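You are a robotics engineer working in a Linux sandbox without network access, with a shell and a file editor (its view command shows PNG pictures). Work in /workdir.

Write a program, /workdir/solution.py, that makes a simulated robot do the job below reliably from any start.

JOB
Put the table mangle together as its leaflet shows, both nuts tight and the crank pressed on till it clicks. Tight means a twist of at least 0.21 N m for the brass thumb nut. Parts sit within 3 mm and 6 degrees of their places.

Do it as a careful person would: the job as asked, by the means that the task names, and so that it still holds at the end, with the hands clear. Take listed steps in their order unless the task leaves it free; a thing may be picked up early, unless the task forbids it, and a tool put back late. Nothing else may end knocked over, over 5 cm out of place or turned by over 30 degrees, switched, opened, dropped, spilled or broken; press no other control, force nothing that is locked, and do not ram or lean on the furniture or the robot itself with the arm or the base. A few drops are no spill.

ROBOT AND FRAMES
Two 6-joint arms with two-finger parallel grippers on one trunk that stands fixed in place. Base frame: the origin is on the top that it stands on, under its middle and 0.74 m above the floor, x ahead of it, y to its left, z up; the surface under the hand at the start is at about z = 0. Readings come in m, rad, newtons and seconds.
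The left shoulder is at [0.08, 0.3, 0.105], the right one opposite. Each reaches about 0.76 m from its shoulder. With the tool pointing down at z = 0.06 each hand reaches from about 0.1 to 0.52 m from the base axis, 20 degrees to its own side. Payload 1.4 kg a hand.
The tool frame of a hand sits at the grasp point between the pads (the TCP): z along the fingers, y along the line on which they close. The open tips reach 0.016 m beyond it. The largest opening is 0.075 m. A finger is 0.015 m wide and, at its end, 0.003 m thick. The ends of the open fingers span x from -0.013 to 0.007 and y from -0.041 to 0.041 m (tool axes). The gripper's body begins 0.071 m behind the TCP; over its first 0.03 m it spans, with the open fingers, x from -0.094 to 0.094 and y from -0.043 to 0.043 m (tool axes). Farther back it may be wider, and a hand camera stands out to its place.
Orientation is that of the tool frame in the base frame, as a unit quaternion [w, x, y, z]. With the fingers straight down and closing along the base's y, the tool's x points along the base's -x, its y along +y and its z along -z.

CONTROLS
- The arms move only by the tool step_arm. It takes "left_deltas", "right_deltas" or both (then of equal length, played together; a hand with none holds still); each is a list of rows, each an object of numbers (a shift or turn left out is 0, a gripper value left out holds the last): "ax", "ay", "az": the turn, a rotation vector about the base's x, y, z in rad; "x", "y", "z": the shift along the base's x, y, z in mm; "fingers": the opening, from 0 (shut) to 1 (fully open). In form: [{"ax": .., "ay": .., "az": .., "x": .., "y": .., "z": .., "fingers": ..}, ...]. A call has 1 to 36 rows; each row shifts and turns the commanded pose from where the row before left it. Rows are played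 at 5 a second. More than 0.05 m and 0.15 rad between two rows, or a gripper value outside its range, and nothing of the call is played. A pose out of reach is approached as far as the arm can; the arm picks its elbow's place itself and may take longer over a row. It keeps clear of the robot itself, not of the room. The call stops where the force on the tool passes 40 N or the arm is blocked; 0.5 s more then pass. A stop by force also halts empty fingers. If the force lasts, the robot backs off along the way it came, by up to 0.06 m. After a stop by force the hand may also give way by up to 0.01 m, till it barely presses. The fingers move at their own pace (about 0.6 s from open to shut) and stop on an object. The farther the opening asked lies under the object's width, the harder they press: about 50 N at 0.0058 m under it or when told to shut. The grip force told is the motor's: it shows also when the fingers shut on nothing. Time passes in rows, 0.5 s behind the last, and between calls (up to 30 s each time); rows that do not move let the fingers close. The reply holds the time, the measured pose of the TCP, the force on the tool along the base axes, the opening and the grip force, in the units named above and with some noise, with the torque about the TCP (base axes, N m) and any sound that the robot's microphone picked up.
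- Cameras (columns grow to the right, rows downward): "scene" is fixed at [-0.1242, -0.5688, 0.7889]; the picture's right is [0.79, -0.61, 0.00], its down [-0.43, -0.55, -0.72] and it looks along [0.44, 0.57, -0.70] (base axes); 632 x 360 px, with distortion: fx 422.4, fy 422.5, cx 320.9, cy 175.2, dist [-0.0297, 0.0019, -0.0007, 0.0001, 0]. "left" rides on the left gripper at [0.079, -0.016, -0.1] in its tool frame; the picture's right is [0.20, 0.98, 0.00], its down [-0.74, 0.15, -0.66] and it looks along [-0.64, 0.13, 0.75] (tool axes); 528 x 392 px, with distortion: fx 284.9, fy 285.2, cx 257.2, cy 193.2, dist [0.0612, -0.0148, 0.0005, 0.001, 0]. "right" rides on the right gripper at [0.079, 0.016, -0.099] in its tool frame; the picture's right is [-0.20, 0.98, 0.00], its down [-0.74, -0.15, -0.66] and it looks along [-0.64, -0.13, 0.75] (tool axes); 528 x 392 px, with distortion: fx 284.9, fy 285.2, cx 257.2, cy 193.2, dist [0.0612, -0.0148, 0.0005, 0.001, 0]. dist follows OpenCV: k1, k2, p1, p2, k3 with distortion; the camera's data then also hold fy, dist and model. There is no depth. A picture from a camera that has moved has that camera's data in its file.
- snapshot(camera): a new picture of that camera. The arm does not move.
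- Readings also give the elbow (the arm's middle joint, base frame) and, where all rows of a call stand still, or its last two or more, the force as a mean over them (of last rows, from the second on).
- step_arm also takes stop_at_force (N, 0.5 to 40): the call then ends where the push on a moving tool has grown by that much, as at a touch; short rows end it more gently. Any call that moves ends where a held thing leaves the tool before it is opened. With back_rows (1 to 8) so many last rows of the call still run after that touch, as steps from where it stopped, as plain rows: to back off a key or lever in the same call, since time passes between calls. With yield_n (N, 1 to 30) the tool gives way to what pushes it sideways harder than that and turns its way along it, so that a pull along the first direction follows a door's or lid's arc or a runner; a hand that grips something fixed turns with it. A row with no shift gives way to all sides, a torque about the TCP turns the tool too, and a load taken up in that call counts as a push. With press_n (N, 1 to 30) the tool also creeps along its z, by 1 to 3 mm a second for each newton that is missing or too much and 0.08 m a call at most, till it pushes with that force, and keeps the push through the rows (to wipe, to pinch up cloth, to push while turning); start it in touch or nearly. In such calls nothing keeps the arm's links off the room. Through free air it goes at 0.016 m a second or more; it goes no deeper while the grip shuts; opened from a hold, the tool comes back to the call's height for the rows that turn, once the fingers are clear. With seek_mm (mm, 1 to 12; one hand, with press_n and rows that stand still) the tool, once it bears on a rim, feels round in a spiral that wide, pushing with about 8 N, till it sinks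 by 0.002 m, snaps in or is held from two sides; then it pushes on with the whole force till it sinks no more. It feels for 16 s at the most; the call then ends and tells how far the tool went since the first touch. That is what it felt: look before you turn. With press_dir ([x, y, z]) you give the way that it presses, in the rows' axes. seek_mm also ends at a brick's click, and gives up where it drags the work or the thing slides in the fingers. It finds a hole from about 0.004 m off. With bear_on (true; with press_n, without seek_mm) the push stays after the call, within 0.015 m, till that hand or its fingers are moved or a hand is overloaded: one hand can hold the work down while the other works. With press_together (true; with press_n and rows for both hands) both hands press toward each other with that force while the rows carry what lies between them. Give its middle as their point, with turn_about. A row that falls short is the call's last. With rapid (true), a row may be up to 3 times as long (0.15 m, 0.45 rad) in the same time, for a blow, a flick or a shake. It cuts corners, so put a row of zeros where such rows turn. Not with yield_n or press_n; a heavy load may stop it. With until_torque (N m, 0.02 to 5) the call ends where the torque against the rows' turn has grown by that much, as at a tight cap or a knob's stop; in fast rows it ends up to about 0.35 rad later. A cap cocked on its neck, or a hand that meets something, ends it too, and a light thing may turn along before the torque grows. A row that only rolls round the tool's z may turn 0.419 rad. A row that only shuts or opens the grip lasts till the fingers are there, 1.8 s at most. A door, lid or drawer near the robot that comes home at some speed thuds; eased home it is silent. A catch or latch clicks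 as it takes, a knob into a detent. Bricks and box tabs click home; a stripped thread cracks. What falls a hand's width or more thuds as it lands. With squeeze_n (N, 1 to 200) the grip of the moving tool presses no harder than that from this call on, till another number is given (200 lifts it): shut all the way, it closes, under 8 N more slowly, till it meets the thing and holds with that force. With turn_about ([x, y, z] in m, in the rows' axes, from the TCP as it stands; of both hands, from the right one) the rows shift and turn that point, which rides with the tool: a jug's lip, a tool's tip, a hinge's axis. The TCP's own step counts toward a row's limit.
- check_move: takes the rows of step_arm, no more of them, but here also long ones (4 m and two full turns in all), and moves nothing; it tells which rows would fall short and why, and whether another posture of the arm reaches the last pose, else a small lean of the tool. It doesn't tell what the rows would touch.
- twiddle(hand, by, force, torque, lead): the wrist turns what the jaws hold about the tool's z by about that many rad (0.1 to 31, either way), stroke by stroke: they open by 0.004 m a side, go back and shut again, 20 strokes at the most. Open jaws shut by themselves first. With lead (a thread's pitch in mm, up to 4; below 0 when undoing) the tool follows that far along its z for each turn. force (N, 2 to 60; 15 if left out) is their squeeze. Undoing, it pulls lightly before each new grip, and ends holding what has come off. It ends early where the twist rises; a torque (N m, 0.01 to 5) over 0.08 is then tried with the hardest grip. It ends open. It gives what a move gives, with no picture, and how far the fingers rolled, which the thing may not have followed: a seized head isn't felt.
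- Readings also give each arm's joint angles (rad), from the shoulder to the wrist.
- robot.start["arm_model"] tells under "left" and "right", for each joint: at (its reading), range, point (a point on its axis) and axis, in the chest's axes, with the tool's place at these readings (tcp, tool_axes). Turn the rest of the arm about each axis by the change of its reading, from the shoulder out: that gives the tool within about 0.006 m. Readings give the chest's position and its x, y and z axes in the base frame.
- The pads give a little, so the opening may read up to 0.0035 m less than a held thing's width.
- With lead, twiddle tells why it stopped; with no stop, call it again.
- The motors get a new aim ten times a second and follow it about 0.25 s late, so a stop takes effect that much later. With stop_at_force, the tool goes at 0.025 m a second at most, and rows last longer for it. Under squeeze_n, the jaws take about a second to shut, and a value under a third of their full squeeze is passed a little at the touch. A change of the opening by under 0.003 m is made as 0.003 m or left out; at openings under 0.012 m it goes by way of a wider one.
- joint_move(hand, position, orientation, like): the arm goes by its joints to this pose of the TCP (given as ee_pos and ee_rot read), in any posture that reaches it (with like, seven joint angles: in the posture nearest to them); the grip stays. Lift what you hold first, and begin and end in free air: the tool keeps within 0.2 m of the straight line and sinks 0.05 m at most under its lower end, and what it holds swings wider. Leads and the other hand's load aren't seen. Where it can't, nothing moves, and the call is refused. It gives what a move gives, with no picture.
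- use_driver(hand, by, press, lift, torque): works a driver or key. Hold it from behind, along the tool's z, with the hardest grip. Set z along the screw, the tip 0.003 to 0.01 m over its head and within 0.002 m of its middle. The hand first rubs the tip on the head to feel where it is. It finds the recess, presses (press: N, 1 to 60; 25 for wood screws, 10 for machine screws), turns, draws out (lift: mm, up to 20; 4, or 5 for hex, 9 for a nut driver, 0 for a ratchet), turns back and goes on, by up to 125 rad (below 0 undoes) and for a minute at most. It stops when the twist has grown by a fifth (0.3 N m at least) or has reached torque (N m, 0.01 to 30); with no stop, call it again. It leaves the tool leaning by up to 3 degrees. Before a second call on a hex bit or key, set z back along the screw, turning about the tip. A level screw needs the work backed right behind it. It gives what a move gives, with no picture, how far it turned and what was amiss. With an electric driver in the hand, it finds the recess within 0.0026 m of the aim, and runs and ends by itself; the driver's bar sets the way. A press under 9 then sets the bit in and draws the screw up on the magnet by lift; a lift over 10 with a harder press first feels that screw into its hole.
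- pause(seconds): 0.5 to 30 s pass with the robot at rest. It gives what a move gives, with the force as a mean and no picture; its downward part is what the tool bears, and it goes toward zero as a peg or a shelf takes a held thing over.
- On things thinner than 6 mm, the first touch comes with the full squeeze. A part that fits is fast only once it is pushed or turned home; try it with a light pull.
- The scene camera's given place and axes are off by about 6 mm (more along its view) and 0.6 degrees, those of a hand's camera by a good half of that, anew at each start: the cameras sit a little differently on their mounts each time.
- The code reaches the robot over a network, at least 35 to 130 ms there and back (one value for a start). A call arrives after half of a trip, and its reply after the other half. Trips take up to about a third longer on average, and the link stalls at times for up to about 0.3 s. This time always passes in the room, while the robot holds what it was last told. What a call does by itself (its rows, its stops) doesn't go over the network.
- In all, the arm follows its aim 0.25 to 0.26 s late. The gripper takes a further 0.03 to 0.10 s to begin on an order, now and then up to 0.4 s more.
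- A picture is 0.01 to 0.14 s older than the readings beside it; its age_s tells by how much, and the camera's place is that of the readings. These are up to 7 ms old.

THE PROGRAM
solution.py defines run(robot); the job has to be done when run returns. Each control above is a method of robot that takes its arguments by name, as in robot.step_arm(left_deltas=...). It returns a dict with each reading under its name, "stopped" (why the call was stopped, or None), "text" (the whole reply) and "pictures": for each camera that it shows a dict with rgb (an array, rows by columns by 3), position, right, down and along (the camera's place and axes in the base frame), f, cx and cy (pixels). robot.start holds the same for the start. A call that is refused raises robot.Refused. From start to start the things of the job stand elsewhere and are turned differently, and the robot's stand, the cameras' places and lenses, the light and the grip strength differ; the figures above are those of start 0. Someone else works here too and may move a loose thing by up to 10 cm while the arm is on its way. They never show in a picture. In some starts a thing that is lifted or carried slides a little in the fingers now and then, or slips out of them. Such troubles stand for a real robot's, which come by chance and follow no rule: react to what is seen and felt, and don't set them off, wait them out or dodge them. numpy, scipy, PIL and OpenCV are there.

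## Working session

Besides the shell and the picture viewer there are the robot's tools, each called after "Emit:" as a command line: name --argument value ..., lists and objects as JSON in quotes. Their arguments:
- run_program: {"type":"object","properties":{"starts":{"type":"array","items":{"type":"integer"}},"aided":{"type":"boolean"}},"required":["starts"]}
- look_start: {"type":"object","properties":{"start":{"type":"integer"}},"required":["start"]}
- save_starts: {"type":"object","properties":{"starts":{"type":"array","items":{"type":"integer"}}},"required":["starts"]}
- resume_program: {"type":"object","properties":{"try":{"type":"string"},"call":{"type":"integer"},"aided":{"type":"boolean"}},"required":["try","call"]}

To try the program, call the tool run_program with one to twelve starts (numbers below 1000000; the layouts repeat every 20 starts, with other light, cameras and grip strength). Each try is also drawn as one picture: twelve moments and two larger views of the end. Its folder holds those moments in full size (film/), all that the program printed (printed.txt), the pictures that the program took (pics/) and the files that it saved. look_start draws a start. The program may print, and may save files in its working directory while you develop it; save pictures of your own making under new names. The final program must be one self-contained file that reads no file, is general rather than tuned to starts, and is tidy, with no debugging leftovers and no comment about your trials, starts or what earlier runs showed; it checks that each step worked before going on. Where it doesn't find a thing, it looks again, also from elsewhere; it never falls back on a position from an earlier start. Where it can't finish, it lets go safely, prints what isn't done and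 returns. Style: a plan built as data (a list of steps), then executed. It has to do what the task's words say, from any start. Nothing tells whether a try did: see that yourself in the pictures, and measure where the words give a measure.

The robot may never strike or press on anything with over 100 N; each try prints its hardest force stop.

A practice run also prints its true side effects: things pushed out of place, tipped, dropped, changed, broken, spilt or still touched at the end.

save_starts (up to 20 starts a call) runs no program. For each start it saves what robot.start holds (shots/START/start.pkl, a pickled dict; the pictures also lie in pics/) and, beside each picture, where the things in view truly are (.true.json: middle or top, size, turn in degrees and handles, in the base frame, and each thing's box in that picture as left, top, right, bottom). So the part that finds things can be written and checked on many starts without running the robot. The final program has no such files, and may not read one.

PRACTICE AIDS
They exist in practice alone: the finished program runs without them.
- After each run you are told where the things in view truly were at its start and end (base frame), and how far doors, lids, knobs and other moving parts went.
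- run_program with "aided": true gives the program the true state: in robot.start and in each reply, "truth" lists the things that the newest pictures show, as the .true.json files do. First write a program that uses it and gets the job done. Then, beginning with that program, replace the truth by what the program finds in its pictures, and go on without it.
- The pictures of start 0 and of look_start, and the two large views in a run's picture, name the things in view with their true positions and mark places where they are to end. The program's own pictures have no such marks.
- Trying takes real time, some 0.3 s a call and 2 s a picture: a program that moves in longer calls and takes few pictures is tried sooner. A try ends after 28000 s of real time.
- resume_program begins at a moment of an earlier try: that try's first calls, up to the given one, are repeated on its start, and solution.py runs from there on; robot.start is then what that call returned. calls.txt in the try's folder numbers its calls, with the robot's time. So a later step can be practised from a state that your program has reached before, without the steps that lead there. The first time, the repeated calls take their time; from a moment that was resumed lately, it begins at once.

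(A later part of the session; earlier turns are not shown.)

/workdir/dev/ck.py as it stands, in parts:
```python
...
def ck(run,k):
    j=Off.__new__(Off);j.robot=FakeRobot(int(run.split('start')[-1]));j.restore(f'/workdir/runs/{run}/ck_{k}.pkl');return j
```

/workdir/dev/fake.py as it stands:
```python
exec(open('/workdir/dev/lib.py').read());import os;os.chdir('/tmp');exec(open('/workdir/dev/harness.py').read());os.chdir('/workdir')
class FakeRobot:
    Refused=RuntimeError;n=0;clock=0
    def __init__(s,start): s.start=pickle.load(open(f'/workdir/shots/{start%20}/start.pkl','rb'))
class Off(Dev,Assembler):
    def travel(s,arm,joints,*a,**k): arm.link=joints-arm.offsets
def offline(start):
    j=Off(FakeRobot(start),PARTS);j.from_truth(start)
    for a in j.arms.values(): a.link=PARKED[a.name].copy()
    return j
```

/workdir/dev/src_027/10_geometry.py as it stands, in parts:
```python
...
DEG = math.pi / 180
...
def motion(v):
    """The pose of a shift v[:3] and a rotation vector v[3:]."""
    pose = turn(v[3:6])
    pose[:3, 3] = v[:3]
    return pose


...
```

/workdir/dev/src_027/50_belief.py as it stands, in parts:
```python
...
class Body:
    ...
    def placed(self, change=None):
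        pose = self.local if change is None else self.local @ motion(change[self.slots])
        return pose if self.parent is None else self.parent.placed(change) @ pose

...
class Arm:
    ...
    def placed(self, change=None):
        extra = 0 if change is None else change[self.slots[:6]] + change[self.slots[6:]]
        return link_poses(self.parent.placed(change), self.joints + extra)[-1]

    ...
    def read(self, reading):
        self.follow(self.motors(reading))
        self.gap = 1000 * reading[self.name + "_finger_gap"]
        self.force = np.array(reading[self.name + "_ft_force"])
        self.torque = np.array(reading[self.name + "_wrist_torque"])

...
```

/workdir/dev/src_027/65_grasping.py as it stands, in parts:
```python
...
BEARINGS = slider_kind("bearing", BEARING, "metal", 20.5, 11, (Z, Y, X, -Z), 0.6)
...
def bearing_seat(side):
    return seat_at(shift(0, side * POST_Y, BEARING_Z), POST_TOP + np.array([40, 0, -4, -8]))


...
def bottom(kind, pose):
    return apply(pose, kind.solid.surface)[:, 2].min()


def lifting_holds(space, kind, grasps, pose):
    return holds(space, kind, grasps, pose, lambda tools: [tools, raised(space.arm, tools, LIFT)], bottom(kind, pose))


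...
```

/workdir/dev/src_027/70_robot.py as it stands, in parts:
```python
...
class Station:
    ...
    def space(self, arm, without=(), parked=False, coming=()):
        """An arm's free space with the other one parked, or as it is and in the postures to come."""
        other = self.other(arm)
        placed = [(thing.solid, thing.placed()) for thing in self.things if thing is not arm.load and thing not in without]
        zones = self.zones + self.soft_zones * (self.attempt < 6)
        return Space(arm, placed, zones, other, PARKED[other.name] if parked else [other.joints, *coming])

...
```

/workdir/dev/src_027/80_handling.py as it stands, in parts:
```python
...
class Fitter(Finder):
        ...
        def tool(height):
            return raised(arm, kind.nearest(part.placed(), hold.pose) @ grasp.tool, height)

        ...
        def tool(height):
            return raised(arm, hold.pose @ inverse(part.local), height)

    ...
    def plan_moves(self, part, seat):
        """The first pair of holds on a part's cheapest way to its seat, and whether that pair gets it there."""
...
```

Emit:
run_program --starts '[206,212,214,215,201,207,219,203,209,210,217,218]'

```text
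start 206: the program ran to its end; ended at 844 s after 315 calls; force stops 0; side effects: none; picture: runs/027_start206/film.png
truly, at the start (base frame, m): mangle frame middle [0.454, 0.116, 0.091], turned -96.0 degrees; bronze bearing middle [0.154, -0.276, 0.012], turned 77.0 degrees; pressure block middle [0.306, -0.204, 0.023], turned -90.0 degrees; coil spring middle [0.36, -0.204, 0.017], turned -90.0 degrees; bronze bearing middle [0.251, -0.297, 0.016], turned -119.0 degrees; pressure block middle [0.306, -0.276, 0.023], turned -90.0 degrees; coil spring middle [0.36, -0.276, 0.017], turned -90.0 degrees; wooden roller middle [0.212, 0.117, 0.032], turned 0.0 degrees; rubber roller middle [0.288, 0.106, 0.032], turned 0.0 degrees; feed board middle [0.357, 0.434, 0.015], turned -1.0 degrees; feed board middle [0.356, 0.354, 0.015], turned -1.0 degrees; top beam middle [0.358, 0.526, 0.02], turned -1.0 degrees; brass thumb nut middle [0.412, -0.204, 0.012], turned -90.0 degrees; brass thumb nut middle [0.412, -0.276, 0.012], turned -90.0 degrees; mangle crank middle [0.48, -0.24, 0.015], turned -1.0 degrees; small parts tray middle [0.37, -0.24, 0.006], turned -90.0 degrees
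truly, at the end (base frame, m): mangle frame middle [0.454, 0.116, 0.091], turned -96.0 degrees; bronze bearing middle [0.147, -0.109, 0.008], turned -67.0 degrees; coil spring middle [0.36, -0.204, 0.017], turned -90.0 degrees; wooden roller middle [0.212, 0.117, 0.032], turned 0.0 degrees; rubber roller middle [0.288, 0.106, 0.032], turned 0.0 degrees; feed board middle [0.357, 0.434, 0.015], turned -1.0 degrees; feed board middle [0.356, 0.354, 0.015], turned -1.0 degrees; top beam middle [0.358, 0.526, 0.02], turned -1.0 degrees; brass thumb nut middle [0.412, -0.204, 0.012], turned -90.0 degrees; brass thumb nut middle [0.412, -0.276, 0.012], turned -90.0 degrees; mangle crank middle [0.48, -0.24, 0.015], turned -1.0 degrees
frame 1/0.2; bearing 7/1
#143 fit the left bearing: stopped in row 9 (left hand): the held thing left the tool; the commanded pose is now the measured one
#191 fit the left bearing: stopped in row 4 (left hand): the held thing left the tool; the commanded pose is now the measured one
#204 fit the left bearing: no way to bring the bearing to its place
#211 fit the left bearing: no way to bring the bearing to its place
#217 fit the left bearing: no way to bring the bearing to its place
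#224 fit the left bearing: no way to bring the bearing to its place
#275 fit the left bearing: the bearing is not where it was
#297 fit the left bearing: the fingers did not close on the bearing as they should
#306 fit the left bearing: no way to bring the bearing to its place
#312 fit the left bearing: no way to bring the bearing to its place
FAILED fit the left bearing

start 212: the program ran to its end; ended at 2049 s after 1203 calls; force stops 0; side effects: none; picture: runs/027_start212/film.png
truly, at the start (base frame, m): mangle frame middle [0.45, 0.03, 0.091], turned -91.0 degrees; bronze bearing middle [0.262, -0.356, 0.016], turned -136.0 degrees; pressure block middle [0.317, -0.284, 0.023], turned -88.0 degrees; coil spring middle [0.371, -0.282, 0.017], turned -88.0 degrees; bronze bearing middle [0.119, -0.427, 0.012], turned -4.0 degrees; pressure block middle [0.32, -0.356, 0.023], turned -88.0 degrees; coil spring middle [0.374, -0.354, 0.017], turned -88.0 degrees; wooden roller middle [0.228, 0.005, 0.032], turned 3.0 degrees; rubber roller middle [0.304, -0.002, 0.032], turned 3.0 degrees; feed board middle [0.316, 0.325, 0.015], turned -2.0 degrees; feed board middle [0.313, 0.245, 0.015], turned -2.0 degrees; top beam middle [0.32, 0.417, 0.02], turned -2.0 degrees; brass thumb nut middle [0.423, -0.28, 0.012], turned -88.0 degrees; brass thumb nut middle [0.426, -0.352, 0.012], turned -88.0 degrees; mangle crank middle [0.493, -0.313, 0.015], turned 1.0 degrees; small parts tray middle [0.383, -0.318, 0.006], turned -88.0 degrees
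truly, at the end (base frame, m): mangle frame middle [0.45, 0.03, 0.091], turned -91.0 degrees; bronze bearing middle [0.452, 0.154, 0.046], turned -91.0 degrees; pressure block middle [0.452, 0.154, 0.121], turned 89.0 degrees; coil spring middle [0.454, 0.154, 0.141], turned 17.0 degrees; wooden roller middle [0.45, 0.032, 0.058], turned -1.0 degrees; rubber roller middle [0.451, 0.021, 0.102], turned -1.0 degrees; feed board middle [0.503, 0.03, 0.077], turned 90.0 degrees; feed board middle [0.399, 0.03, 0.077], turned -91.0 degrees; top beam middle [0.45, 0.031, 0.171], turned -91.0 degrees; brass thumb nut middle [0.472, -0.094, 0.173], turned -82.0 degrees; brass thumb nut middle [0.429, 0.154, 0.173], turned 3.0 degrees; mangle crank middle [0.451, -0.152, 0.071], turned 0.0 degrees
frame 2/0.4; bearing 172/47; nut 8/0; crank 6/1
DONE

start 214: the program ran to its end; ended at 2267 s after 1412 calls; force stops 0; side effects: none; picture: runs/027_start214/film.png
truly, at the start (base frame, m): mangle frame middle [0.433, 0.121, 0.091], turned -89.0 degrees; bronze bearing middle [0.154, -0.305, 0.012], turned 151.0 degrees; pressure block middle [0.318, -0.187, 0.023], turned -91.0 degrees; coil spring middle [0.372, -0.188, 0.017], turned -91.0 degrees; bronze bearing middle [0.258, -0.258, 0.016], turned -91.0 degrees; pressure block middle [0.316, -0.259, 0.023], turned -91.0 degrees; coil spring middle [0.37, -0.26, 0.017], turned -91.0 degrees; wooden roller middle [0.224, 0.07, 0.032], turned 0.0 degrees; rubber roller middle [0.3, 0.058, 0.032], turned 0.0 degrees; feed board middle [0.333, 0.447, 0.015], turned 3.0 degrees; feed board middle [0.337, 0.367, 0.015], turned 3.0 degrees; top beam middle [0.329, 0.539, 0.02], turned 3.0 degrees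; brass thumb nut middle [0.423, -0.19, 0.012], turned -91.0 degrees; brass thumb nut middle [0.422, -0.262, 0.012], turned -91.0 degrees; mangle crank middle [0.491, -0.227, 0.015], turned -2.0 degrees; small parts tray middle [0.381, -0.225, 0.006], turned -91.0 degrees
truly, at the end (base frame, m): mangle frame middle [0.433, 0.121, 0.091], turned -89.0 degrees; bronze bearing middle [0.432, 0.246, 0.046], turned -89.0 degrees; pressure block middle [0.435, -0.003, 0.121], turned -89.0 degrees; pressure block middle [0.433, 0.246, 0.121], turned 91.0 degrees; coil spring middle [0.433, 0.246, 0.141], turned -15.0 degrees; wooden roller middle [0.432, 0.123, 0.058], turned 1.0 degrees; rubber roller middle [0.434, 0.112, 0.102], turned 1.0 degrees; feed board middle [0.485, 0.122, 0.077], turned 90.0 degrees; feed board middle [0.381, 0.12, 0.077], turned -89.0 degrees; top beam middle [0.433, 0.122, 0.171], turned -89.0 degrees; brass thumb nut middle [0.41, 0.245, 0.173], turned -19.0 degrees; mangle crank middle [0.436, -0.061, 0.071], turned 1.0 degrees
frame 2/0.4; wooden roller 4/180
#114 fit the left bearing: no way to bring the bearing to its place
#129 fit the left bearing: the fingers do not get round the bearing
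#152 fit the left bearing: the fingers do not get round the bearing
#175 fit the left bearing: the fingers do not get round the bearing
#185 fit the left bearing: no way to bring the bearing to its place
#587 fit the right spring: the spring does not go in
DONE

start 215: the program ran to its end; ended at 2500 s after 1336 calls; force stops 0; side effects: none; picture: runs/027_start215/film.png
truly, at the start (base frame, m): mangle frame middle [0.45, 0.12, 0.091], turned -97.0 degrees; bronze bearing middle [0.148, -0.294, 0.012], turned -33.0 degrees; pressure block middle [0.331, -0.193, 0.023], turned -78.0 degrees; coil spring middle [0.384, -0.182, 0.017], turned -78.0 degrees; bronze bearing middle [0.207, -0.362, 0.012], turned -97.0 degrees; pressure block middle [0.347, -0.264, 0.023], turned -78.0 degrees; coil spring middle [0.399, -0.252, 0.017], turned -78.0 degrees; wooden roller middle [0.211, 0.09, 0.032], turned -3.0 degrees; rubber roller middle [0.286, 0.074, 0.032], turned -3.0 degrees; feed board middle [0.352, 0.428, 0.015], turned -1.0 degrees; feed board middle [0.35, 0.348, 0.015], turned -1.0 degrees; top beam middle [0.353, 0.52, 0.02], turned -1.0 degrees; brass thumb nut middle [0.435, -0.171, 0.012], turned -78.0 degrees; brass thumb nut middle [0.45, -0.241, 0.012], turned -78.0 degrees; mangle crank middle [0.509, -0.191, 0.015], turned 11.0 degrees; small parts tray middle [0.402, -0.215, 0.006], turned -78.0 degrees
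truly, at the end (base frame, m): mangle frame middle [0.45, 0.12, 0.091], turned -97.0 degrees; bronze bearing middle [0.464, 0.243, 0.046], turned 83.0 degrees; pressure block middle [0.464, 0.243, 0.121], turned 83.0 degrees; coil spring middle [0.464, 0.244, 0.141], turned -58.0 degrees; wooden roller middle [0.449, 0.122, 0.058], turned -7.0 degrees; rubber roller middle [0.449, 0.111, 0.102], turned -7.0 degrees; feed board middle [0.501, 0.113, 0.077], turned 83.0 degrees; feed board middle [0.398, 0.126, 0.077], turned -97.0 degrees; top beam middle [0.449, 0.12, 0.171], turned -97.0 degrees; brass thumb nut middle [0.458, -0.006, 0.173], turned -86.0 degrees; brass thumb nut middle [0.441, 0.245, 0.173], turned 15.0 degrees; mangle crank middle [0.432, -0.062, 0.071], turned -6.0 degrees
frame 1/0.4
#163 fit the left bearing: the bearing is not where it was
#531 fit the left spring: the spring has turned too far in the fingers
#532 fit the left spring: no clear way
#532 fit the left spring: no clear way
#566 fit the left spring: the spring has turned too far in the fingers
#567 fit the left spring: no clear way
#567 fit the left spring: no clear way
DONE

start 201: the program ran to its end; ended at 1874 s after 1158 calls; force stops 0; side effects: none; picture: runs/027_start201/film.png
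truly, at the start (base frame, m): mangle frame middle [0.453, -0.021, 0.091], turned -90.0 degrees; bronze bearing middle [0.248, -0.354, 0.016], turned -90.0 degrees; pressure block middle [0.306, -0.354, 0.023], turned -90.0 degrees; coil spring middle [0.36, -0.354, 0.017], turned -90.0 degrees; bronze bearing middle [0.223, -0.489, 0.012], turned -123.0 degrees; pressure block middle [0.306, -0.426, 0.023], turned -90.0 degrees; coil spring middle [0.36, -0.426, 0.017], turned -90.0 degrees; wooden roller middle [0.219, -0.065, 0.032], turned 14.0 degrees; rubber roller middle [0.295, -0.057, 0.032], turned 14.0 degrees; feed board middle [0.362, 0.282, 0.015], turned -3.0 degrees; feed board middle [0.357, 0.202, 0.015], turned -3.0 degrees; top beam middle [0.367, 0.373, 0.02], turned -3.0 degrees; brass thumb nut middle [0.412, -0.354, 0.012], turned -90.0 degrees; brass thumb nut middle [0.412, -0.426, 0.012], turned -90.0 degrees; mangle crank middle [0.48, -0.39, 0.015], turned -1.0 degrees; long parts tray middle [0.362, 0.292, 0.006], turned -93.0 degrees
truly, at the end (base frame, m): mangle frame middle [0.453, -0.021, 0.091], turned -90.0 degrees; pressure block middle [0.453, -0.144, 0.121], turned -90.0 degrees; bronze bearing middle [0.454, 0.104, 0.046], turned 90.0 degrees; pressure block middle [0.454, 0.104, 0.121], turned 90.0 degrees; coil spring middle [0.456, 0.104, 0.141], turned 18.0 degrees; wooden roller middle [0.452, -0.019, 0.058], turned 0.0 degrees; rubber roller middle [0.454, -0.03, 0.102], turned 0.0 degrees; feed board middle [0.505, -0.021, 0.077], turned 90.0 degrees; feed board middle [0.401, -0.021, 0.077], turned -90.0 degrees; top beam middle [0.452, -0.02, 0.171], turned -90.0 degrees; brass thumb nut middle [0.475, -0.145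, 0.173], turned -91.0 degrees; brass thumb nut middle [0.431, 0.103, 0.173], turned -41.0 degrees; mangle crank middle [0.454, -0.203, 0.071], turned 0.0 degrees
frame 1/0.3; wooden roller 3/180; top beam 19/0; crank 6/1
DONE

start 207: the program ran to its end; ended at 1928 s after 1189 calls; force stops 0; side effects: none; picture: runs/027_start207/film.png
truly, at the start (base frame, m): mangle frame middle [0.444, 0.204, 0.091], turned -85.0 degrees; bronze bearing middle [0.145, -0.227, 0.012], turned -163.0 degrees; pressure block middle [0.318, -0.098, 0.023], turned -87.0 degrees; coil spring middle [0.372, -0.095, 0.017], turned -87.0 degrees; bronze bearing middle [0.123, -0.177, 0.012], turned 146.0 degrees; pressure block middle [0.321, -0.17, 0.023], turned -87.0 degrees; coil spring middle [0.375, -0.167, 0.017], turned -87.0 degrees; wooden roller middle [0.228, 0.205, 0.032], turned -1.0 degrees; rubber roller middle [0.303, 0.192, 0.032], turned -1.0 degrees; feed board middle [0.368, 0.567, 0.015], turned 1.0 degrees; feed board middle [0.369, 0.487, 0.015], turned 1.0 degrees; top beam middle [0.366, 0.659, 0.02], turned 1.0 degrees; brass thumb nut middle [0.424, -0.093, 0.012], turned -87.0 degrees; brass thumb nut middle [0.427, -0.165, 0.012], turned -87.0 degrees; mangle crank middle [0.494, -0.126, 0.015], turned 2.0 degrees; yellow t-shirt middle [0.383, -0.351, 0.032], its own corners (two of the hem, then the upper outer ends) [[0.304, -0.355, 0.001], [0.376, -0.347, 0.001], [0.432, -0.449, 0.001], [0.328, -0.274, 0.001]], the middle of its top edge [0.467, -0.373, 0.005], 21% lying open
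truly, at the end (base frame, m): mangle frame middle [0.444, 0.204, 0.091], turned -85.0 degrees; bronze bearing middle [0.433, 0.328, 0.046], turned -85.0 degrees; pressure block middle [0.434, 0.328, 0.121], turned -85.0 degrees; coil spring middle [0.435, 0.328, 0.141], turned -20.0 degrees; wooden roller middle [0.443, 0.206, 0.058], turned 5.0 degrees; rubber roller middle [0.445, 0.195, 0.102], turned 5.0 degrees; feed board middle [0.495, 0.208, 0.077], turned 95.0 degrees; feed board middle [0.392, 0.198, 0.077], turned -85.0 degrees; top beam middle [0.444, 0.204, 0.171], turned -85.0 degrees; brass thumb nut middle [0.477, 0.082, 0.173], turned -82.0 degrees; brass thumb nut middle [0.411, 0.325, 0.173], turned -40.0 degrees
frame 1/0.1
DONE

start 219: the program ran to its end; ended at 2011 s after 1233 calls; force stops 0; side effects: none; picture: runs/027_start219/film.png
truly, at the start (base frame, m): mangle frame middle [0.452, 0.024, 0.091], turned -96.0 degrees; pressure block middle [0.303, -0.279, 0.023], turned -97.0 degrees; coil spring middle [0.356, -0.286, 0.017], turned -97.0 degrees; bronze bearing middle [0.254, -0.461, 0.012], turned 5.0 degrees; pressure block middle [0.294, -0.351, 0.023], turned -97.0 degrees; coil spring middle [0.347, -0.358, 0.017], turned -97.0 degrees; wooden roller middle [0.227, 0.01, 0.032], turned 2.0 degrees; rubber roller middle [0.304, 0.001, 0.032], turned 2.0 degrees; feed board middle [0.359, 0.335, 0.015], turned 4.0 degrees; feed board middle [0.331, 0.264, 0.015], turned 7.0 degrees; top beam middle [0.352, 0.426, 0.02], turned 4.0 degrees; brass thumb nut middle [0.408, -0.293, 0.012], turned -97.0 degrees; brass thumb nut middle [0.399, -0.364, 0.012], turned -97.0 degrees; mangle crank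 middle [0.471, -0.337, 0.015], turned -8.0 degrees; long parts tray middle [0.359, 0.345, 0.006], turned -86.0 degrees; small parts tray middle [0.362, -0.323, 0.006], turned -97.0 degrees
truly, at the end (base frame, m): mangle frame middle [0.452, 0.024, 0.091], turned -96.0 degrees; bronze bearing middle [0.466, 0.148, 0.046], turned -96.0 degrees; pressure block middle [0.438, -0.099, 0.121], turned -96.0 degrees; pressure block middle [0.466, 0.148, 0.121], turned 84.0 degrees; coil spring middle [0.464, 0.148, 0.14], turned -7.0 degrees; wooden roller middle [0.452, 0.026, 0.058], turned -6.0 degrees; rubber roller middle [0.452, 0.015, 0.102], turned -6.0 degrees; feed board middle [0.504, 0.018, 0.077], turned 83.0 degrees; feed board middle [0.401, 0.03, 0.077], turned -96.0 degrees; top beam middle [0.452, 0.025, 0.171], turned -97.0 degrees; brass thumb nut middle [0.444, 0.15, 0.173], turned -44.0 degrees; mangle crank middle [0.435, -0.157, 0.071], turned -6.0 degrees
frame 1/0.1; spring 8/0
#359 fit the left pressure block: a pose is out of the arm's reach
DONE

start 203: the program ran to its end; ended at 1925 s after 1129 calls; force stops 0; side effects: none; picture: runs/027_start203/film.png
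truly, at the start (base frame, m): mangle frame middle [0.402, 0.251, 0.091], turned -95.0 degrees; bronze bearing middle [0.064, -0.136, 0.012], turned -105.0 degrees; pressure block middle [0.264, -0.017, 0.023], turned -89.0 degrees; coil spring middle [0.318, -0.017, 0.017], turned -89.0 degrees; bronze bearing middle [0.185, -0.204, 0.012], turned 97.0 degrees; pressure block middle [0.265, -0.089, 0.023], turned -89.0 degrees; coil spring middle [0.319, -0.089, 0.017], turned -89.0 degrees; wooden roller middle [0.186, 0.233, 0.032], turned -2.0 degrees; rubber roller middle [0.262, 0.22, 0.032], turned -2.0 degrees; feed board middle [0.281, 0.56, 0.015], turned -4.0 degrees; feed board middle [0.276, 0.48, 0.015], turned -4.0 degrees; top beam middle [0.287, 0.652, 0.02], turned -4.0 degrees; brass thumb nut middle [0.37, -0.016, 0.012], turned -89.0 degrees; brass thumb nut middle [0.371, -0.088, 0.012], turned -89.0 degrees; mangle crank middle [0.438, -0.051, 0.015], turned 0.0 degrees; yellow t-shirt middle [0.333, -0.301, 0.032], its own corners (two of the hem, then the upper outer ends) [[0.254, -0.305, 0.001], [0.326, -0.297, 0.001], [0.382, -0.399, 0.001], [0.278, -0.224, 0.001]], the middle of its top edge [0.417, -0.323, 0.005], 21% lying open
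truly, at the end (base frame, m): mangle frame middle [0.402, 0.251, 0.091], turned -95.0 degrees; bronze bearing middle [0.412, 0.375, 0.046], turned 85.0 degrees; pressure block middle [0.412, 0.375, 0.121], turned -95.0 degrees; coil spring middle [0.41, 0.375, 0.14], turned -27.0 degrees; wooden roller middle [0.401, 0.253, 0.058], turned -5.0 degrees; rubber roller middle [0.402, 0.242, 0.102], turned -5.0 degrees; feed board middle [0.454, 0.246, 0.077], turned 85.0 degrees; feed board middle [0.349, 0.255, 0.077], turned -95.0 degrees; top beam middle [0.401, 0.25, 0.171], turned 85.0 degrees; brass thumb nut middle [0.413, 0.125, 0.173], turned -71.0 degrees; brass thumb nut middle [0.39, 0.376, 0.173], turned -41.0 degrees; mangle crank middle [0.388, 0.069, 0.071], turned -5.0 degrees
frame 1/0.3; MISSING bearing; nut 70/0
DONE

start 209: the program ran to its end; ended at 532 s after 177 calls; force stops 0; side effects: none; picture: runs/027_start209/film.png
truly, at the start (base frame, m): mangle frame middle [0.452, 0.024, 0.091], turned -87.0 degrees; bronze bearing middle [0.225, -0.352, 0.016], turned 129.0 degrees; pressure block middle [0.286, -0.313, 0.023], turned -86.0 degrees; coil spring middle [0.34, -0.309, 0.017], turned -86.0 degrees; bronze bearing middle [0.127, -0.43, 0.012], turned -131.0 degrees; pressure block middle [0.291, -0.385, 0.023], turned -86.0 degrees; coil spring middle [0.344, -0.381, 0.017], turned -86.0 degrees; wooden roller middle [0.211, 0.005, 0.032], turned 13.0 degrees; rubber roller middle [0.288, 0.011, 0.032], turned 13.0 degrees; feed board middle [0.301, 0.352, 0.015], turned 5.0 degrees; feed board middle [0.309, 0.272, 0.015], turned 5.0 degrees; top beam middle [0.293, 0.444, 0.02], turned 5.0 degrees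; brass thumb nut middle [0.392, -0.306, 0.012], turned -86.0 degrees; brass thumb nut middle [0.396, -0.378, 0.012], turned -86.0 degrees; mangle crank middle [0.462, -0.337, 0.015], turned 3.0 degrees; small parts tray middle [0.352, -0.345, 0.006], turned -86.0 degrees
truly, at the end (base frame, m): mangle frame middle [0.452, 0.024, 0.091], turned -87.0 degrees; bronze bearing middle [0.458, -0.101, 0.046], turned 93.0 degrees; pressure block middle [0.286, -0.313, 0.023], turned -86.0 degrees; coil spring middle [0.34, -0.309, 0.017], turned -86.0 degrees; bronze bearing middle [0.121, -0.453, 0.008], turned 173.0 degrees; pressure block middle [0.291, -0.385, 0.023], turned -86.0 degrees; coil spring middle [0.344, -0.381, 0.017], turned -86.0 degrees; wooden roller middle [0.211, 0.005, 0.032], turned 13.0 degrees; rubber roller middle [0.288, 0.011, 0.032], turned 13.0 degrees; feed board middle [0.301, 0.352, 0.015], turned 5.0 degrees; feed board middle [0.309, 0.272, 0.015], turned 5.0 degrees; top beam middle [0.293, 0.444, 0.02], turned 5.0 degrees; brass thumb nut middle [0.392, -0.306, 0.012], turned -86.0 degrees; brass thumb nut middle [0.396, -0.378, 0.012], turned -86.0 degrees; mangle crank middle [0.462, -0.337, 0.015], turned 3.0 degrees
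frame 0/0.3; wooden roller 3/180
#113 fit the left bearing: stopped in row 9 (right hand): the held thing left the tool; the commanded pose is now the measured one
#126 fit the left bearing: no way to bring the bearing to its place
#132 fit the left bearing: no way to bring the bearing to its place
#138 fit the left bearing: no way to bring the bearing to its place
#144 fit the left bearing: no way to bring the bearing to its place
#150 fit the left bearing: no way to bring the bearing to its place
#156 fit the left bearing: no way to bring the bearing to its place
#163 fit the left bearing: no way to bring the bearing to its place
#169 fit the left bearing: no way to bring the bearing to its place
#176 fit the left bearing: no way to bring the bearing to its place
FAILED fit the left bearing

start 210: the program ran to its end; ended at 2084 s after 1243 calls; force stops 0; side effects: none; picture: runs/027_start210/film.png
truly, at the start (base frame, m): mangle frame middle [0.445, 0.026, 0.091], turned -88.0 degrees; bronze bearing middle [0.258, -0.288, 0.016], turned 41.0 degrees; pressure block middle [0.306, -0.304, 0.023], turned -90.0 degrees; coil spring middle [0.36, -0.304, 0.017], turned -90.0 degrees; bronze bearing middle [0.132, -0.389, 0.012], turned 109.0 degrees; pressure block middle [0.306, -0.376, 0.023], turned -90.0 degrees; coil spring middle [0.36, -0.376, 0.017], turned -90.0 degrees; wooden roller middle [0.211, -0.024, 0.032], turned -7.0 degrees; rubber roller middle [0.285, -0.044, 0.032], turned -7.0 degrees; feed board middle [0.413, 0.317, 0.015], turned -2.0 degrees; feed board middle [0.37, 0.25, 0.015], turned 0.0 degrees; top beam middle [0.37, 0.422, 0.02], turned 0.0 degrees; brass thumb nut middle [0.412, -0.304, 0.012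], turned -90.0 degrees; brass thumb nut middle [0.412, -0.376, 0.012], turned -90.0 degrees; mangle crank middle [0.48, -0.34, 0.015], turned -1.0 degrees; long parts tray middle [0.37, 0.34, 0.006], turned -90.0 degrees
truly, at the end (base frame, m): mangle frame middle [0.445, 0.026, 0.091], turned -88.0 degrees; pressure block middle [0.45, -0.098, 0.121], turned -88.0 degrees; bronze bearing middle [0.44, 0.149, 0.046], turned -88.0 degrees; pressure block middle [0.439, 0.15, 0.121], turned 92.0 degrees; coil spring middle [0.437, 0.15, 0.14], turned 16.0 degrees; wooden roller middle [0.444, 0.027, 0.058], turned 2.0 degrees; rubber roller middle [0.446, 0.017, 0.102], turned 2.0 degrees; feed board middle [0.496, 0.028, 0.077], turned 92.0 degrees; feed board middle [0.392, 0.024, 0.077], turned -87.0 degrees; top beam middle [0.444, 0.026, 0.171], turned -88.0 degrees; brass thumb nut middle [0.472, -0.097, 0.173], turned -83.0 degrees; brass thumb nut middle [0.417, 0.149, 0.173], turned -15.0 degrees; mangle crank middle [0.454, -0.156, 0.071], turned 2.0 degrees
frame 1/0.2; bearing 162/68; wooden roller 53/1
DONE

start 217: the program ran to its end; ended at 1951 s after 1166 calls; force stops 0; side effects: none; picture: runs/027_start217/film.png
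truly, at the start (base frame, m): mangle frame middle [0.453, -0.023, 0.091], turned -95.0 degrees; bronze bearing middle [0.129, -0.425, 0.012], turned -10.0 degrees; pressure block middle [0.308, -0.285, 0.023], turned -97.0 degrees; coil spring middle [0.361, -0.291, 0.017], turned -97.0 degrees; bronze bearing middle [0.26, -0.297, 0.016], turned -173.0 degrees; pressure block middle [0.299, -0.356, 0.023], turned -97.0 degrees; coil spring middle [0.353, -0.363, 0.017], turned -97.0 degrees; wooden roller middle [0.215, 0.019, 0.032], turned -1.0 degrees; rubber roller middle [0.291, 0.006, 0.032], turned -1.0 degrees; feed board middle [0.364, 0.329, 0.015], turned -1.0 degrees; feed board middle [0.363, 0.249, 0.015], turned -1.0 degrees; top beam middle [0.366, 0.421, 0.02], turned -1.0 degrees; brass thumb nut middle [0.413, -0.297, 0.012], turned -97.0 degrees; brass thumb nut middle [0.405, -0.369, 0.012], turned -97.0 degrees; mangle crank middle [0.477, -0.341, 0.015], turned -8.0 degrees; small parts tray middle [0.367, -0.328, 0.006], turned -97.0 degrees
truly, at the end (base frame, m): mangle frame middle [0.453, -0.023, 0.091], turned -95.0 degrees; bronze bearing middle [0.465, 0.101, 0.046], turned -95.0 degrees; pressure block middle [0.464, 0.101, 0.121], turned 85.0 degrees; coil spring middle [0.462, 0.101, 0.14], turned -72.0 degrees; wooden roller middle [0.452, -0.021, 0.058], turned -5.0 degrees; rubber roller middle [0.452, -0.032, 0.102], turned -5.0 degrees; feed board middle [0.505, -0.028, 0.077], turned 85.0 degrees; feed board middle [0.4, -0.018, 0.077], turned -95.0 degrees; top beam middle [0.452, -0.022, 0.171], turned -95.0 degrees; brass thumb nut middle [0.442, 0.103, 0.173], turned -65.0 degrees
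frame 1/0.5; bearing 6/3; crank 7/1
#453 fit the left spring: there is something under the spring
#459 fit the left spring: there is something under the spring
#467 fit the left spring: there is something under the spring
DONE

start 218: the program ran to its end; ended at 2663 s after 1378 calls; force stops 0; side effects: none; picture: runs/027_start218/film.png
truly, at the start (base frame, m): mangle frame middle [0.392, -0.015, 0.091], turned -87.0 degrees; bronze bearing middle [0.204, -0.362, 0.016], turned -90.0 degrees; pressure block middle [0.262, -0.362, 0.023], turned -90.0 degrees; coil spring middle [0.316, -0.362, 0.017], turned -90.0 degrees; bronze bearing middle [0.102, -0.426, 0.012], turned -4.0 degrees; pressure block middle [0.262, -0.434, 0.023], turned -90.0 degrees; coil spring middle [0.316, -0.434, 0.017], turned -90.0 degrees; wooden roller middle [0.166, -0.025, 0.032], turned -2.0 degrees; rubber roller middle [0.241, -0.039, 0.032], turned -2.0 degrees; feed board middle [0.276, 0.314, 0.015], turned -4.0 degrees; feed board middle [0.294, 0.233, 0.015], turned 0.0 degrees; top beam middle [0.295, 0.405, 0.02], turned 0.0 degrees; brass thumb nut middle [0.368, -0.362, 0.012], turned -90.0 degrees; brass thumb nut middle [0.368, -0.434, 0.012], turned -90.0 degrees; mangle crank middle [0.436, -0.397, 0.015], turned -1.0 degrees; long parts tray middle [0.295, 0.323, 0.006], turned -90.0 degrees
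truly, at the end (base frame, m): mangle frame middle [0.392, -0.015, 0.091], turned -87.0 degrees; pressure block middle [0.4, -0.138, 0.121], turned -87.0 degrees; coil spring middle [0.401, -0.138, 0.141], turned -51.0 degrees; bronze bearing middle [0.384, 0.109, 0.046], turned -87.0 degrees; pressure block middle [0.384, 0.109, 0.121], turned -87.0 degrees; coil spring middle [0.382, 0.109, 0.14], turned -3.0 degrees; wooden roller middle [0.391, -0.014, 0.058], turned 3.0 degrees; rubber roller middle [0.393, -0.024, 0.102], turned 3.0 degrees; feed board middle [0.34, -0.019, 0.077], turned -86.0 degrees; feed board middle [0.444, -0.012, 0.077], turned 93.0 degrees; top beam middle [0.391, -0.014, 0.171], turned -87.0 degrees; brass thumb nut middle [0.422, -0.138, 0.173], turned -87.0 degrees; mangle crank middle [0.405, -0.197, 0.071], turned 4.0 degrees
frame 3/0.4
#457 fit the left spring: the spring is not where it was
#542 fit the top beam: the top beam is not to be found
#580 fit the top beam: the top beam is not to be found
#1116 fit the front feed board: the feed board is not to be found
#1289 fit the crank: there is something under the crank
DONE
```

```bash
cd /workdir; for s in 209 206; do echo == $s; grep -E "STEP|TROUBLE|PLAN|AGREED|SAYS|thing bearing|arm " runs/027_start$s/log.txt | cut -c1-200 | tail -n +5 | head -60; done; cat dev/ck.py
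```

```text
== 209
STEP 4 fit the right bearing #65 t161
  PLAN 0.7 R [] w15 pick 30/0.49 seat 30/0.31
  PLAN 0.4 R [] w15 pick held seat 31/0.37
STEP 5 fit the left bearing #99 t206
  PLAN 1.5 RL [(120, -140, 0)] w15 pick 15/0.22 seat 23/0.22
   #113 t235 SAYS ['stopped in row 9 (right hand): the held thing left the tool; the commanded pose is now the measured one']
TROUBLE #113 fit the left bearing: stopped in row 9 (right hand): the held thing left the tool; the commanded pose is now the measured one 
   AGREED [121, 124, 126] bearing 16.4s ['[ 130.6 -455.8   10.5] [ 65.5 -75.4 -72.9]']
TROUBLE #126 fit the left bearing: no way to bring the bearing to its place 
   AGREED [128, 130, 132] bearing 16.7s ['[ 131.4 -459.5    5.7] [ 64.1 -73.8 -73.7]']
TROUBLE #132 fit the left bearing: no way to bring the bearing to its place 
   AGREED [134, 136, 138] bearing 14.9s ['[ 132.2 -458.2    6.5] [ 64.6 -74.2 -74.1]']
TROUBLE #138 fit the left bearing: no way to bring the bearing to its place 
   AGREED [140, 142, 144] bearing 15.2s ['[ 134.4 -458.8    7.5] [ 65.1 -74.8 -73.4]']
TROUBLE #144 fit the left bearing: no way to bring the bearing to its place 
   AGREED [146, 148, 150] bearing 15.4s ['[ 127.8 -456.1    4.2] [ 64.7 -73.6 -74.1]']
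TROUBLE #150 fit the left bearing: no way to bring the bearing to its place 
   AGREED [152, 154, 156] bearing 15.2s ['[ 134.7 -458.7    6.6] [ 64.2 -74.5 -74. ]']
TROUBLE #156 fit the left bearing: no way to bring the bearing to its place 
   AGREED [158, 161, 163] bearing 16.2s ['[ 128.2 -454.2    4.5] [ 64.9 -72.8 -74.8]']
TROUBLE #163 fit the left bearing: no way to bring the bearing to its place 
   AGREED [165, 167, 169] bearing 14.3s ['[ 128.7 -458.6    4.3] [ 64.9 -73.5 -74.9]']
TROUBLE #169 fit the left bearing: no way to bring the bearing to its place 
   AGREED [171, 173, 176] bearing 15.0s ['[ 133.9 -455.7    6.6] [ 65.4 -75.1 -74. ]']
TROUBLE #176 fit the left bearing: no way to bring the bearing to its place 
   thing bearing [   0. -124.   34.] [ -0.   0. 180.]
   thing bearing [ 133.9 -455.6    6.5] [ 65.6 -74.9 -74.1]
   arm left [ 0.68  0.59  0.44 -0.22  2.79 -0.22] [0.1 4.2 1.4] [ 0.3 -0.7  0.3] mount [-2.3  2.5  2.4] [-0.3  0.2  0.2]
   arm right [-0.22  0.14 -0.63 -3.14 -0.06  0.17] [-15.8  -1.8   2.3] [-0.3 -0.1 -0.1] mount [1.  1.3 0.9] [0.2 0.2 0.3]
== 206
STEP 4 fit the right bearing #63 t148
  PLAN 0.8 R [] w15 pick 37/0.32 seat 37/0.27
  PLAN 0.4 R [] w15 pick held seat 38/0.30
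STEP 5 fit the left bearing #102 t203
  PLAN 1.7 RL [(170, -120, 0)] w15 pick 15/0.28 seat 22/0.25
  PLAN 1.1 RL [(170, -120, 0)] w15 pick held seat 22/0.25
  PLAN 0.7 L [] w15 pick 23/0.70 seat 22/0.25
   #143 t272 SAYS ['stopped in row 9 (left hand): the held thing left the tool; the commanded pose is now the measured one']
TROUBLE #143 fit the left bearing: stopped in row 9 (left hand): the held thing left the tool; the commanded pose is now the measured one 
   AGREED [153, 155, 157] bearing 11.2s ['[ 173.2 -140.1   11.9] [ 70.4 -68.3  71.3]']
  PLAN 1.6 RL [(158, -124, 13)] w15 pick 22/0.22 seat 60/0.82
  PLAN 1.2 RL [(158, -124, 13)] w15 pick held seat 60/0.82
  PLAN 0.9 L [] w15 pick 30/0.27 seat 60/0.82
  PLAN 0.5 L [] w15 pick held seat 61/0.80
   #191 t378 SAYS ['stopped in row 4 (left hand): the held thing left the tool; the commanded pose is now the measured one']
TROUBLE #191 fit the left bearing: stopped in row 4 (left hand): the held thing left the tool; the commanded pose is now the measured one 
   AGREED [200, 202, 204] bearing 13.4s ['[ 155.2 -113.4    4. ] [  23.  -112.1 -115.9]']
TROUBLE #204 fit the left bearing: no way to bring the bearing to its place 
   AGREED [206, 209, 211] bearing 14.4s ['[ 148.1 -112.6    4.7] [  22.3 -113.3 -113.4]']
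TROUBLE #211 fit the left bearing: no way to bring the bearing to its place 
   AGREED [213, 215, 217] bearing 13.9s ['[ 148.6 -115.5    4.8] [  23.6 -114.6 -113.9]']
TROUBLE #217 fit the left bearing: no way to bring the bearing to its place 
   AGREED [219, 222, 224] bearing 14.8s ['[ 151.4 -115.9    4.8] [  22.1 -114.  -114.2]']
TROUBLE #224 fit the left bearing: no way to bring the bearing to its place 
   AGREED [226, 228, 230] bearing 16.1s []
   AGREED [236, 238, 242] bearing 14.3s []
   AGREED [264, 266, 268] bearing 14.8s ['[ 148.5 -107.9    9.1] [  1.3 -36.   21.2]']
  PLAN 0.8 L [] w15 pick 18/0.40 seat 53/0.98
TROUBLE #275 fit the left bearing: the bearing is not where it was 
   AGREED [281, 283, 286] bearing 15.9s ['[ 137.3 -107.9   27.3] [166.4  36.4  48.3]']
  PLAN 2.3 RL [(158, -124, 13)] w15 pick 23/0.19 seat 75/0.54
TROUBLE #297 fit the left bearing: the fingers did not close on the bearing as they should 
   AGREED [302, 304, 306] bearing 15.7s ['[ 150.5 -115.5    5.7] [  22.7 -113.9 -116.7]']
TROUBLE #306 fit the left bearing: no way to bring the bearing to its place 
   AGREED [308, 310, 312] bearing 15.3s ['[ 149.3 -118.7    4.6] [  22.5 -114.2 -114.3]']
TROUBLE #312 fit the left bearing: no way to bring the bearing to its place 
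   thing bearing [  -0. -124.   34.] [0. 0. 0.]
   thing bearing [ 149.1 -118.9    4.4] [  21.8 -114.1 -114.1]
   arm left [ 0.22  0.55 -0.07 -0.63  1.55 -2.38] [-0.2  6.  -1.8] [ 0.2 -1.   0.1] mount [ 0.9 -1.1  3.3] [-0.3  0.1  0.2]
   arm right [ 0.09  0.29 -0.56  2.98  1.29 -0.29] [ 8.2  1.5 -2.7] [-0.3 -0.1  0. ] mount [-1.5 -2.2  2.7] [ 0.   0.2 -0.1]
exec(open('/workdir/dev/fake.py').read())
def ck(run,k):
    j=Off.__new__(Off);j.robot=FakeRobot(int(run.split('start')[-1]));j.restore(f'/workdir/runs/{run}/ck_{k}.pkl');return j
```

```bash
cd /workdir && export OMP_NUM_THREADS=1 && cat > /tmp/t.py <<'EOF'
exec(open('/workdir/dev/ck.py').read())
for run,v in (('027_start209',[133.9,-455.7,6.6,65.4,-75.1,-74.]),('027_start206',[149.3,-118.7,4.6,22.5,-114.2,-114.3]),('027_start206',[155.2,-113.4,4.,23.,-112.1,-115.9])):
    j=ck(run,5);part=[p for p in j.parts if p.kind is BEARINGS and p.seat is None][0]
    part.local=motion(np.array(v)*(1,1,1,DEG,DEG,DEG));part.upset=True
    print(run,part.local.round(2),part.middle,bottom(BEARINGS,part.local))
    G=dict(enumerate(BEARINGS.grasps))
    for arm in j.arms.values():
        sp=j.space(arm,(part,),parked=True)
        H=lifting_holds(sp,BEARINGS,G,part.placed())
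        print(arm.name,[(i,h.grasp.width,round(h.cost,1),h.grasp.tool[:3,2].round(2)) for i,h in H.items()])
    try: j.plan_moves(part,bearing_seat(1));print(j.last_plan)
    except Trouble as e: print(e)
print(len(BEARINGS.grasps),[(g.width,g.tool[:3,2].round(2)) for g in BEARINGS.grasps if g.width==27])
EOF
python3 /tmp/t.py
```

```text
027_start209 [[  -0.13   -0.     -0.99  133.9 ]
 [  -0.99    0.01    0.13 -455.7 ]
 [   0.01    1.     -0.01    6.6 ]
 [   0.      0.      0.      1.  ]] [ 121.11 -454.07    6.53] -1.1704755833618137
left []
right [(224, 27, np.float64(0.8), array([ 0.  , -0.87, -0.5 ])), (225, 27, np.float64(0.6), array([ 0.  , -0.92, -0.38])), (226, 27, np.float64(0.6), array([ 0.  , -0.97, -0.26])), (227, 27, np.float64(0.6), array([ 0.  , -0.99, -0.13])), (228, 27, np.float64(0.6), array([ 0., -1., -0.])), (229, 27, np.float64(0.6), array([ 0.  , -0.99,  0.13])), (230, 27, np.float64(0.6), array([ 0.  , -0.97,  0.26])), (231, 27, np.float64(0.6), array([ 0.  , -0.92,  0.38])), (232, 27, np.float64(0.6), array([ 0.  , -0.87,  0.5 ])), (272, 27, np.float64(0.8), array([ 0.  ,  0.87, -0.5 ])), (273, 27, np.float64(0.6), array([ 0.  ,  0.92, -0.38])), (274, 27, np.float64(0.6), array([ 0.  ,  0.97, -0.26])), (275, 27, np.float64(0.6), array([ 0.  ,  0.99, -0.13])), (276, 27, np.float64(0.6), array([ 0.,  1., -0.])), (277, 27, np.float64(0.6), array([0.  , 0.99, 0.13])), (278, 27, np.float64(0.6), array([0.  , 0.97, 0.26])), (279, 27, np.float64(0.6), array([0.  , 0.92, 0.38])), (280, 27, np.float64(0.6), array([0.  , 0.87, 0.5 ]))]
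no way to bring the bearing to its place
027_start206 [[  -0.92    0.01   -0.39  149.3 ]
 [  -0.39    0.      0.92 -118.7 ]
 [   0.01    1.      0.      4.6 ]
 [   0.      0.      0.      1.  ]] [ 144.24 -106.84    4.65] -3.0882177727311113
left [(228, 27, np.float64(0.8), array([ 0., -1., -0.])), (276, 27, np.float64(0.8), array([ 0.,  1., -0.]))]
right [(198, 27, np.float64(0.8), array([0.  , 0.71, 0.71])), (199, 27, np.float64(0.7), array([0.  , 0.79, 0.61])), (200, 27, np.float64(0.6), array([0.  , 0.87, 0.5 ])), (201, 27, np.float64(0.6), array([0.  , 0.92, 0.38])), (202, 27, np.float64(0.6), array([0.  , 0.97, 0.26])), (203, 27, np.float64(0.6), array([0.  , 0.99, 0.13])), (204, 27, np.float64(0.6), array([0., 1., 0.])), (230, 27, np.float64(0.9), array([ 0.  , -0.97,  0.26])), (231, 27, np.float64(0.6), array([ 0.  , -0.92,  0.38])), (232, 27, np.float64(0.7), array([ 0.  , -0.87,  0.5 ])), (246, 27, np.float64(0.8), array([ 0.  , -0.71,  0.71])), (247, 27, np.float64(0.7), array([ 0.  , -0.79,  0.61])), (248, 27, np.float64(0.6), array([ 0.  , -0.87,  0.5 ])), (249, 27, np.float64(0.6), array([ 0.  , -0.92,  0.38])), (250, 27, np.float64(0.6), array([ 0.  , -0.97,  0.26])), (251, 27, np.float64(0.6), array([ 0.  , -0.99,  0.13])), (252, 27, np.float64(0.6), array([ 0., -1.,  0.])), (278, 27, np.float64(0.9), array([0.  , 0.97, 0.26])), (279, 27, np.float64(0.6), array([0.  , 0.92, 0.38])), (280, 27, np.float64(0.7), array([0.  , 0.87, 0.5 ]))]
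no way to bring the bearing to its place
027_start206 [[  -0.92    0.02   -0.4   155.2 ]
 [  -0.4    -0.03    0.92 -113.4 ]
 [   0.01    1.      0.03    4.  ]
 [   0.      0.      0.      1.  ]] [ 150.05 -101.59    4.45] -3.5783724109735378
left [(227, 27, np.float64(0.6), array([ 0.  , -0.99, -0.13])), (228, 27, np.float64(1.0), array([ 0., -1., -0.])), (275, 27, np.float64(0.6), array([ 0.  ,  0.99, -0.13])), (276, 27, np.float64(1.0), array([ 0.,  1., -0.]))]
right [(198, 27, np.float64(0.8), array([0.  , 0.71, 0.71])), (199, 27, np.float64(0.7), array([0.  , 0.79, 0.61])), (200, 27, np.float64(0.6), array([0.  , 0.87, 0.5 ])), (201, 27, np.float64(0.6), array([0.  , 0.92, 0.38])), (202, 27, np.float64(0.6), array([0.  , 0.97, 0.26])), (203, 27, np.float64(0.6), array([0.  , 0.99, 0.13])), (204, 27, np.float64(0.6), array([0., 1., 0.])), (205, 27, np.float64(0.8), array([ 0.  ,  0.99, -0.13])), (230, 27, np.float64(0.8), array([ 0.  , -0.97,  0.26])), (231, 27, np.float64(0.6), array([ 0.  , -0.92,  0.38])), (232, 27, np.float64(0.7), array([ 0.  , -0.87,  0.5 ])), (246, 27, np.float64(0.8), array([ 0.  , -0.71,  0.71])), (247, 27, np.float64(0.7), array([ 0.  , -0.79,  0.61])), (248, 27, np.float64(0.6), array([ 0.  , -0.87,  0.5 ])), (249, 27, np.float64(0.6), array([ 0.  , -0.92,  0.38])), (250, 27, np.float64(0.6), array([ 0.  , -0.97,  0.26])), (251, 27, np.float64(0.6), array([ 0.  , -0.99,  0.13])), (252, 27, np.float64(0.6), array([ 0., -1.,  0.])), (253, 27, np.float64(0.8), array([ 0.  , -0.99, -0.13])), (278, 27, np.float64(0.8), array([0.  , 0.97, 0.26])), (279, 27, np.float64(0.6), array([0.  , 0.92, 0.38])), (280, 27, np.float64(0.7), array([0.  , 0.87, 0.5 ]))]
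no way to bring the bearing to its place
288 [(27, array([0., 0., 1.])), (27, array([0.  , 0.13, 0.99])), (27, array([0.  , 0.26, 0.97])), (27, array([0.  , 0.38, 0.92])), (27, array([0.  , 0.5 , 0.87])), (27, array([0.  , 0.61, 0.79])), (27, array([0.  , 0.71, 0.71])), (27, array([0.  , 0.79, 0.61])), (27, array([0.  , 0.87, 0.5 ])), (27, array([0.  , 0.92, 0.38])), (27, array([0.  , 0.97, 0.26])), (27, array([0.  , 0.99, 0.13])), (27, array([0., 1., 0.])), (27, array([ 0.  ,  0.99, -0.13])), (27, array([ 0.  ,  0.97, -0.26])), (27, array([ 0.  ,  0.92, -0.38])), (27, array([ 0.  ,  0.87, -0.5 ])), (27, array([ 0.  ,  0.79, -0.61])), (27, array([ 0.  ,  0.71, -0.71])), (27, array([ 0.  ,  0.61, -0.79])), (27, array([ 0.  ,  0.5 , -0.87])), (27, array([ 0.  ,  0.38, -0.92])), (27, array([ 0.  ,  0.26, -0.97])), (27, array([ 0.  ,  0.13, -0.99])), (27, array([ 0.,  0., -1.])), (27, array([ 0.  , -0.13, -0.99])), (27, array([ 0.  , -0.26, -0.97])), (27, array([ 0.  , -0.38, -0.92])), (27, array([ 0.  , -0.5 , -0.87])), (27, array([ 0.  , -0.61, -0.79])), (27, array([ 0.  , -0.71, -0.71])), (27, array([ 0.  , -0.79, -0.61])), (27, array([ 0.  , -0.87, -0.5 ])), (27, array([ 0.  , -0.92, -0.38])), (27, array([ 0.  , -0.97, -0.26])), (27, array([ 0.  , -0.99, -0.13])), (27, array([ 0., -1., -0.])), (27, array([ 0.  , -0.99,  0.13])), (27, array([ 0.  , -0.97,  0.26])), (27, array([ 0.  , -0.92,  0.38])), (27, array([ 0.  , -0.87,  0.5 ])), (27, array([ 0.  , -0.79,  0.61])), (27, array([ 0.  , -0.71,  0.71])), (27, array([ 0.  , -0.61,  0.79])), (27, array([ 0.  , -0.5 ,  0.87])), (27, array([ 0.  , -0.38,  0.92])), (27, array([ 0.  , -0.26,  0.97])), (27, array([ 0.  , -0.13,  0.99])), (27, array([0., 0., 1.])), (27, array([ 0.  , -0.13,  0.99])), (27, array([ 0.  , -0.26,  0.97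])), (27, array([ 0.  , -0.38,  0.92])), (27, array([ 0.  , -0.5 ,  0.87])), (27, array([ 0.  , -0.61,  0.79])), (27, array([ 0.  , -0.71,  0.71])), (27, array([ 0.  , -0.79,  0.61])), (27, array([ 0.  , -0.87,  0.5 ])), (27, array([ 0.  , -0.92,  0.38])), (27, array([ 0.  , -0.97,  0.26])), (27, array([ 0.  , -0.99,  0.13])), (27, array([ 0., -1.,  0.])), (27, array([ 0.  , -0.99, -0.13])), (27, array([ 0.  , -0.97, -0.26])), (27, array([ 0.  , -0.92, -0.38])), (27, array([ 0.  , -0.87, -0.5 ])), (27, array([ 0.  , -0.79, -0.61])), (27, array([ 0.  , -0.71, -0.71])), (27, array([ 0.  , -0.61, -0.79])), (27, array([ 0.  , -0.5 , -0.87])), (27, array([ 0.  , -0.38, -0.92])), (27, array([ 0.  , -0.26, -0.97])), (27, array([ 0.  , -0.13, -0.99])), (27, array([ 0., -0., -1.])), (27, array([ 0.  ,  0.13, -0.99])), (27, array([ 0.  ,  0.26, -0.97])), (27, array([ 0.  ,  0.38, -0.92])), (27, array([ 0.  ,  0.5 , -0.87])), (27, array([ 0.  ,  0.61, -0.79])), (27, array([ 0.  ,  0.71, -0.71])), (27, array([ 0.  ,  0.79, -0.61])), (27, array([ 0.  ,  0.87, -0.5 ])), (27, array([ 0.  ,  0.92, -0.38])), (27, array([ 0.  ,  0.97, -0.26])), (27, array([ 0.  ,  0.99, -0.13])), (27, array([ 0.,  1., -0.])), (27, array([0.  , 0.99, 0.13])), (27, array([0.  , 0.97, 0.26])), (27, array([0.  , 0.92, 0.38])), (27, array([0.  , 0.87, 0.5 ])), (27, array([0.  , 0.79, 0.61])), (27, array([0.  , 0.71, 0.71])), (27, array([0.  , 0.61, 0.79])), (27, array([0.  , 0.5 , 0.87])), (27, array([0.  , 0.38, 0.92])), (27, array([0.  , 0.26, 0.97])), (27, array([0.  , 0.13, 0.99]))]
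```

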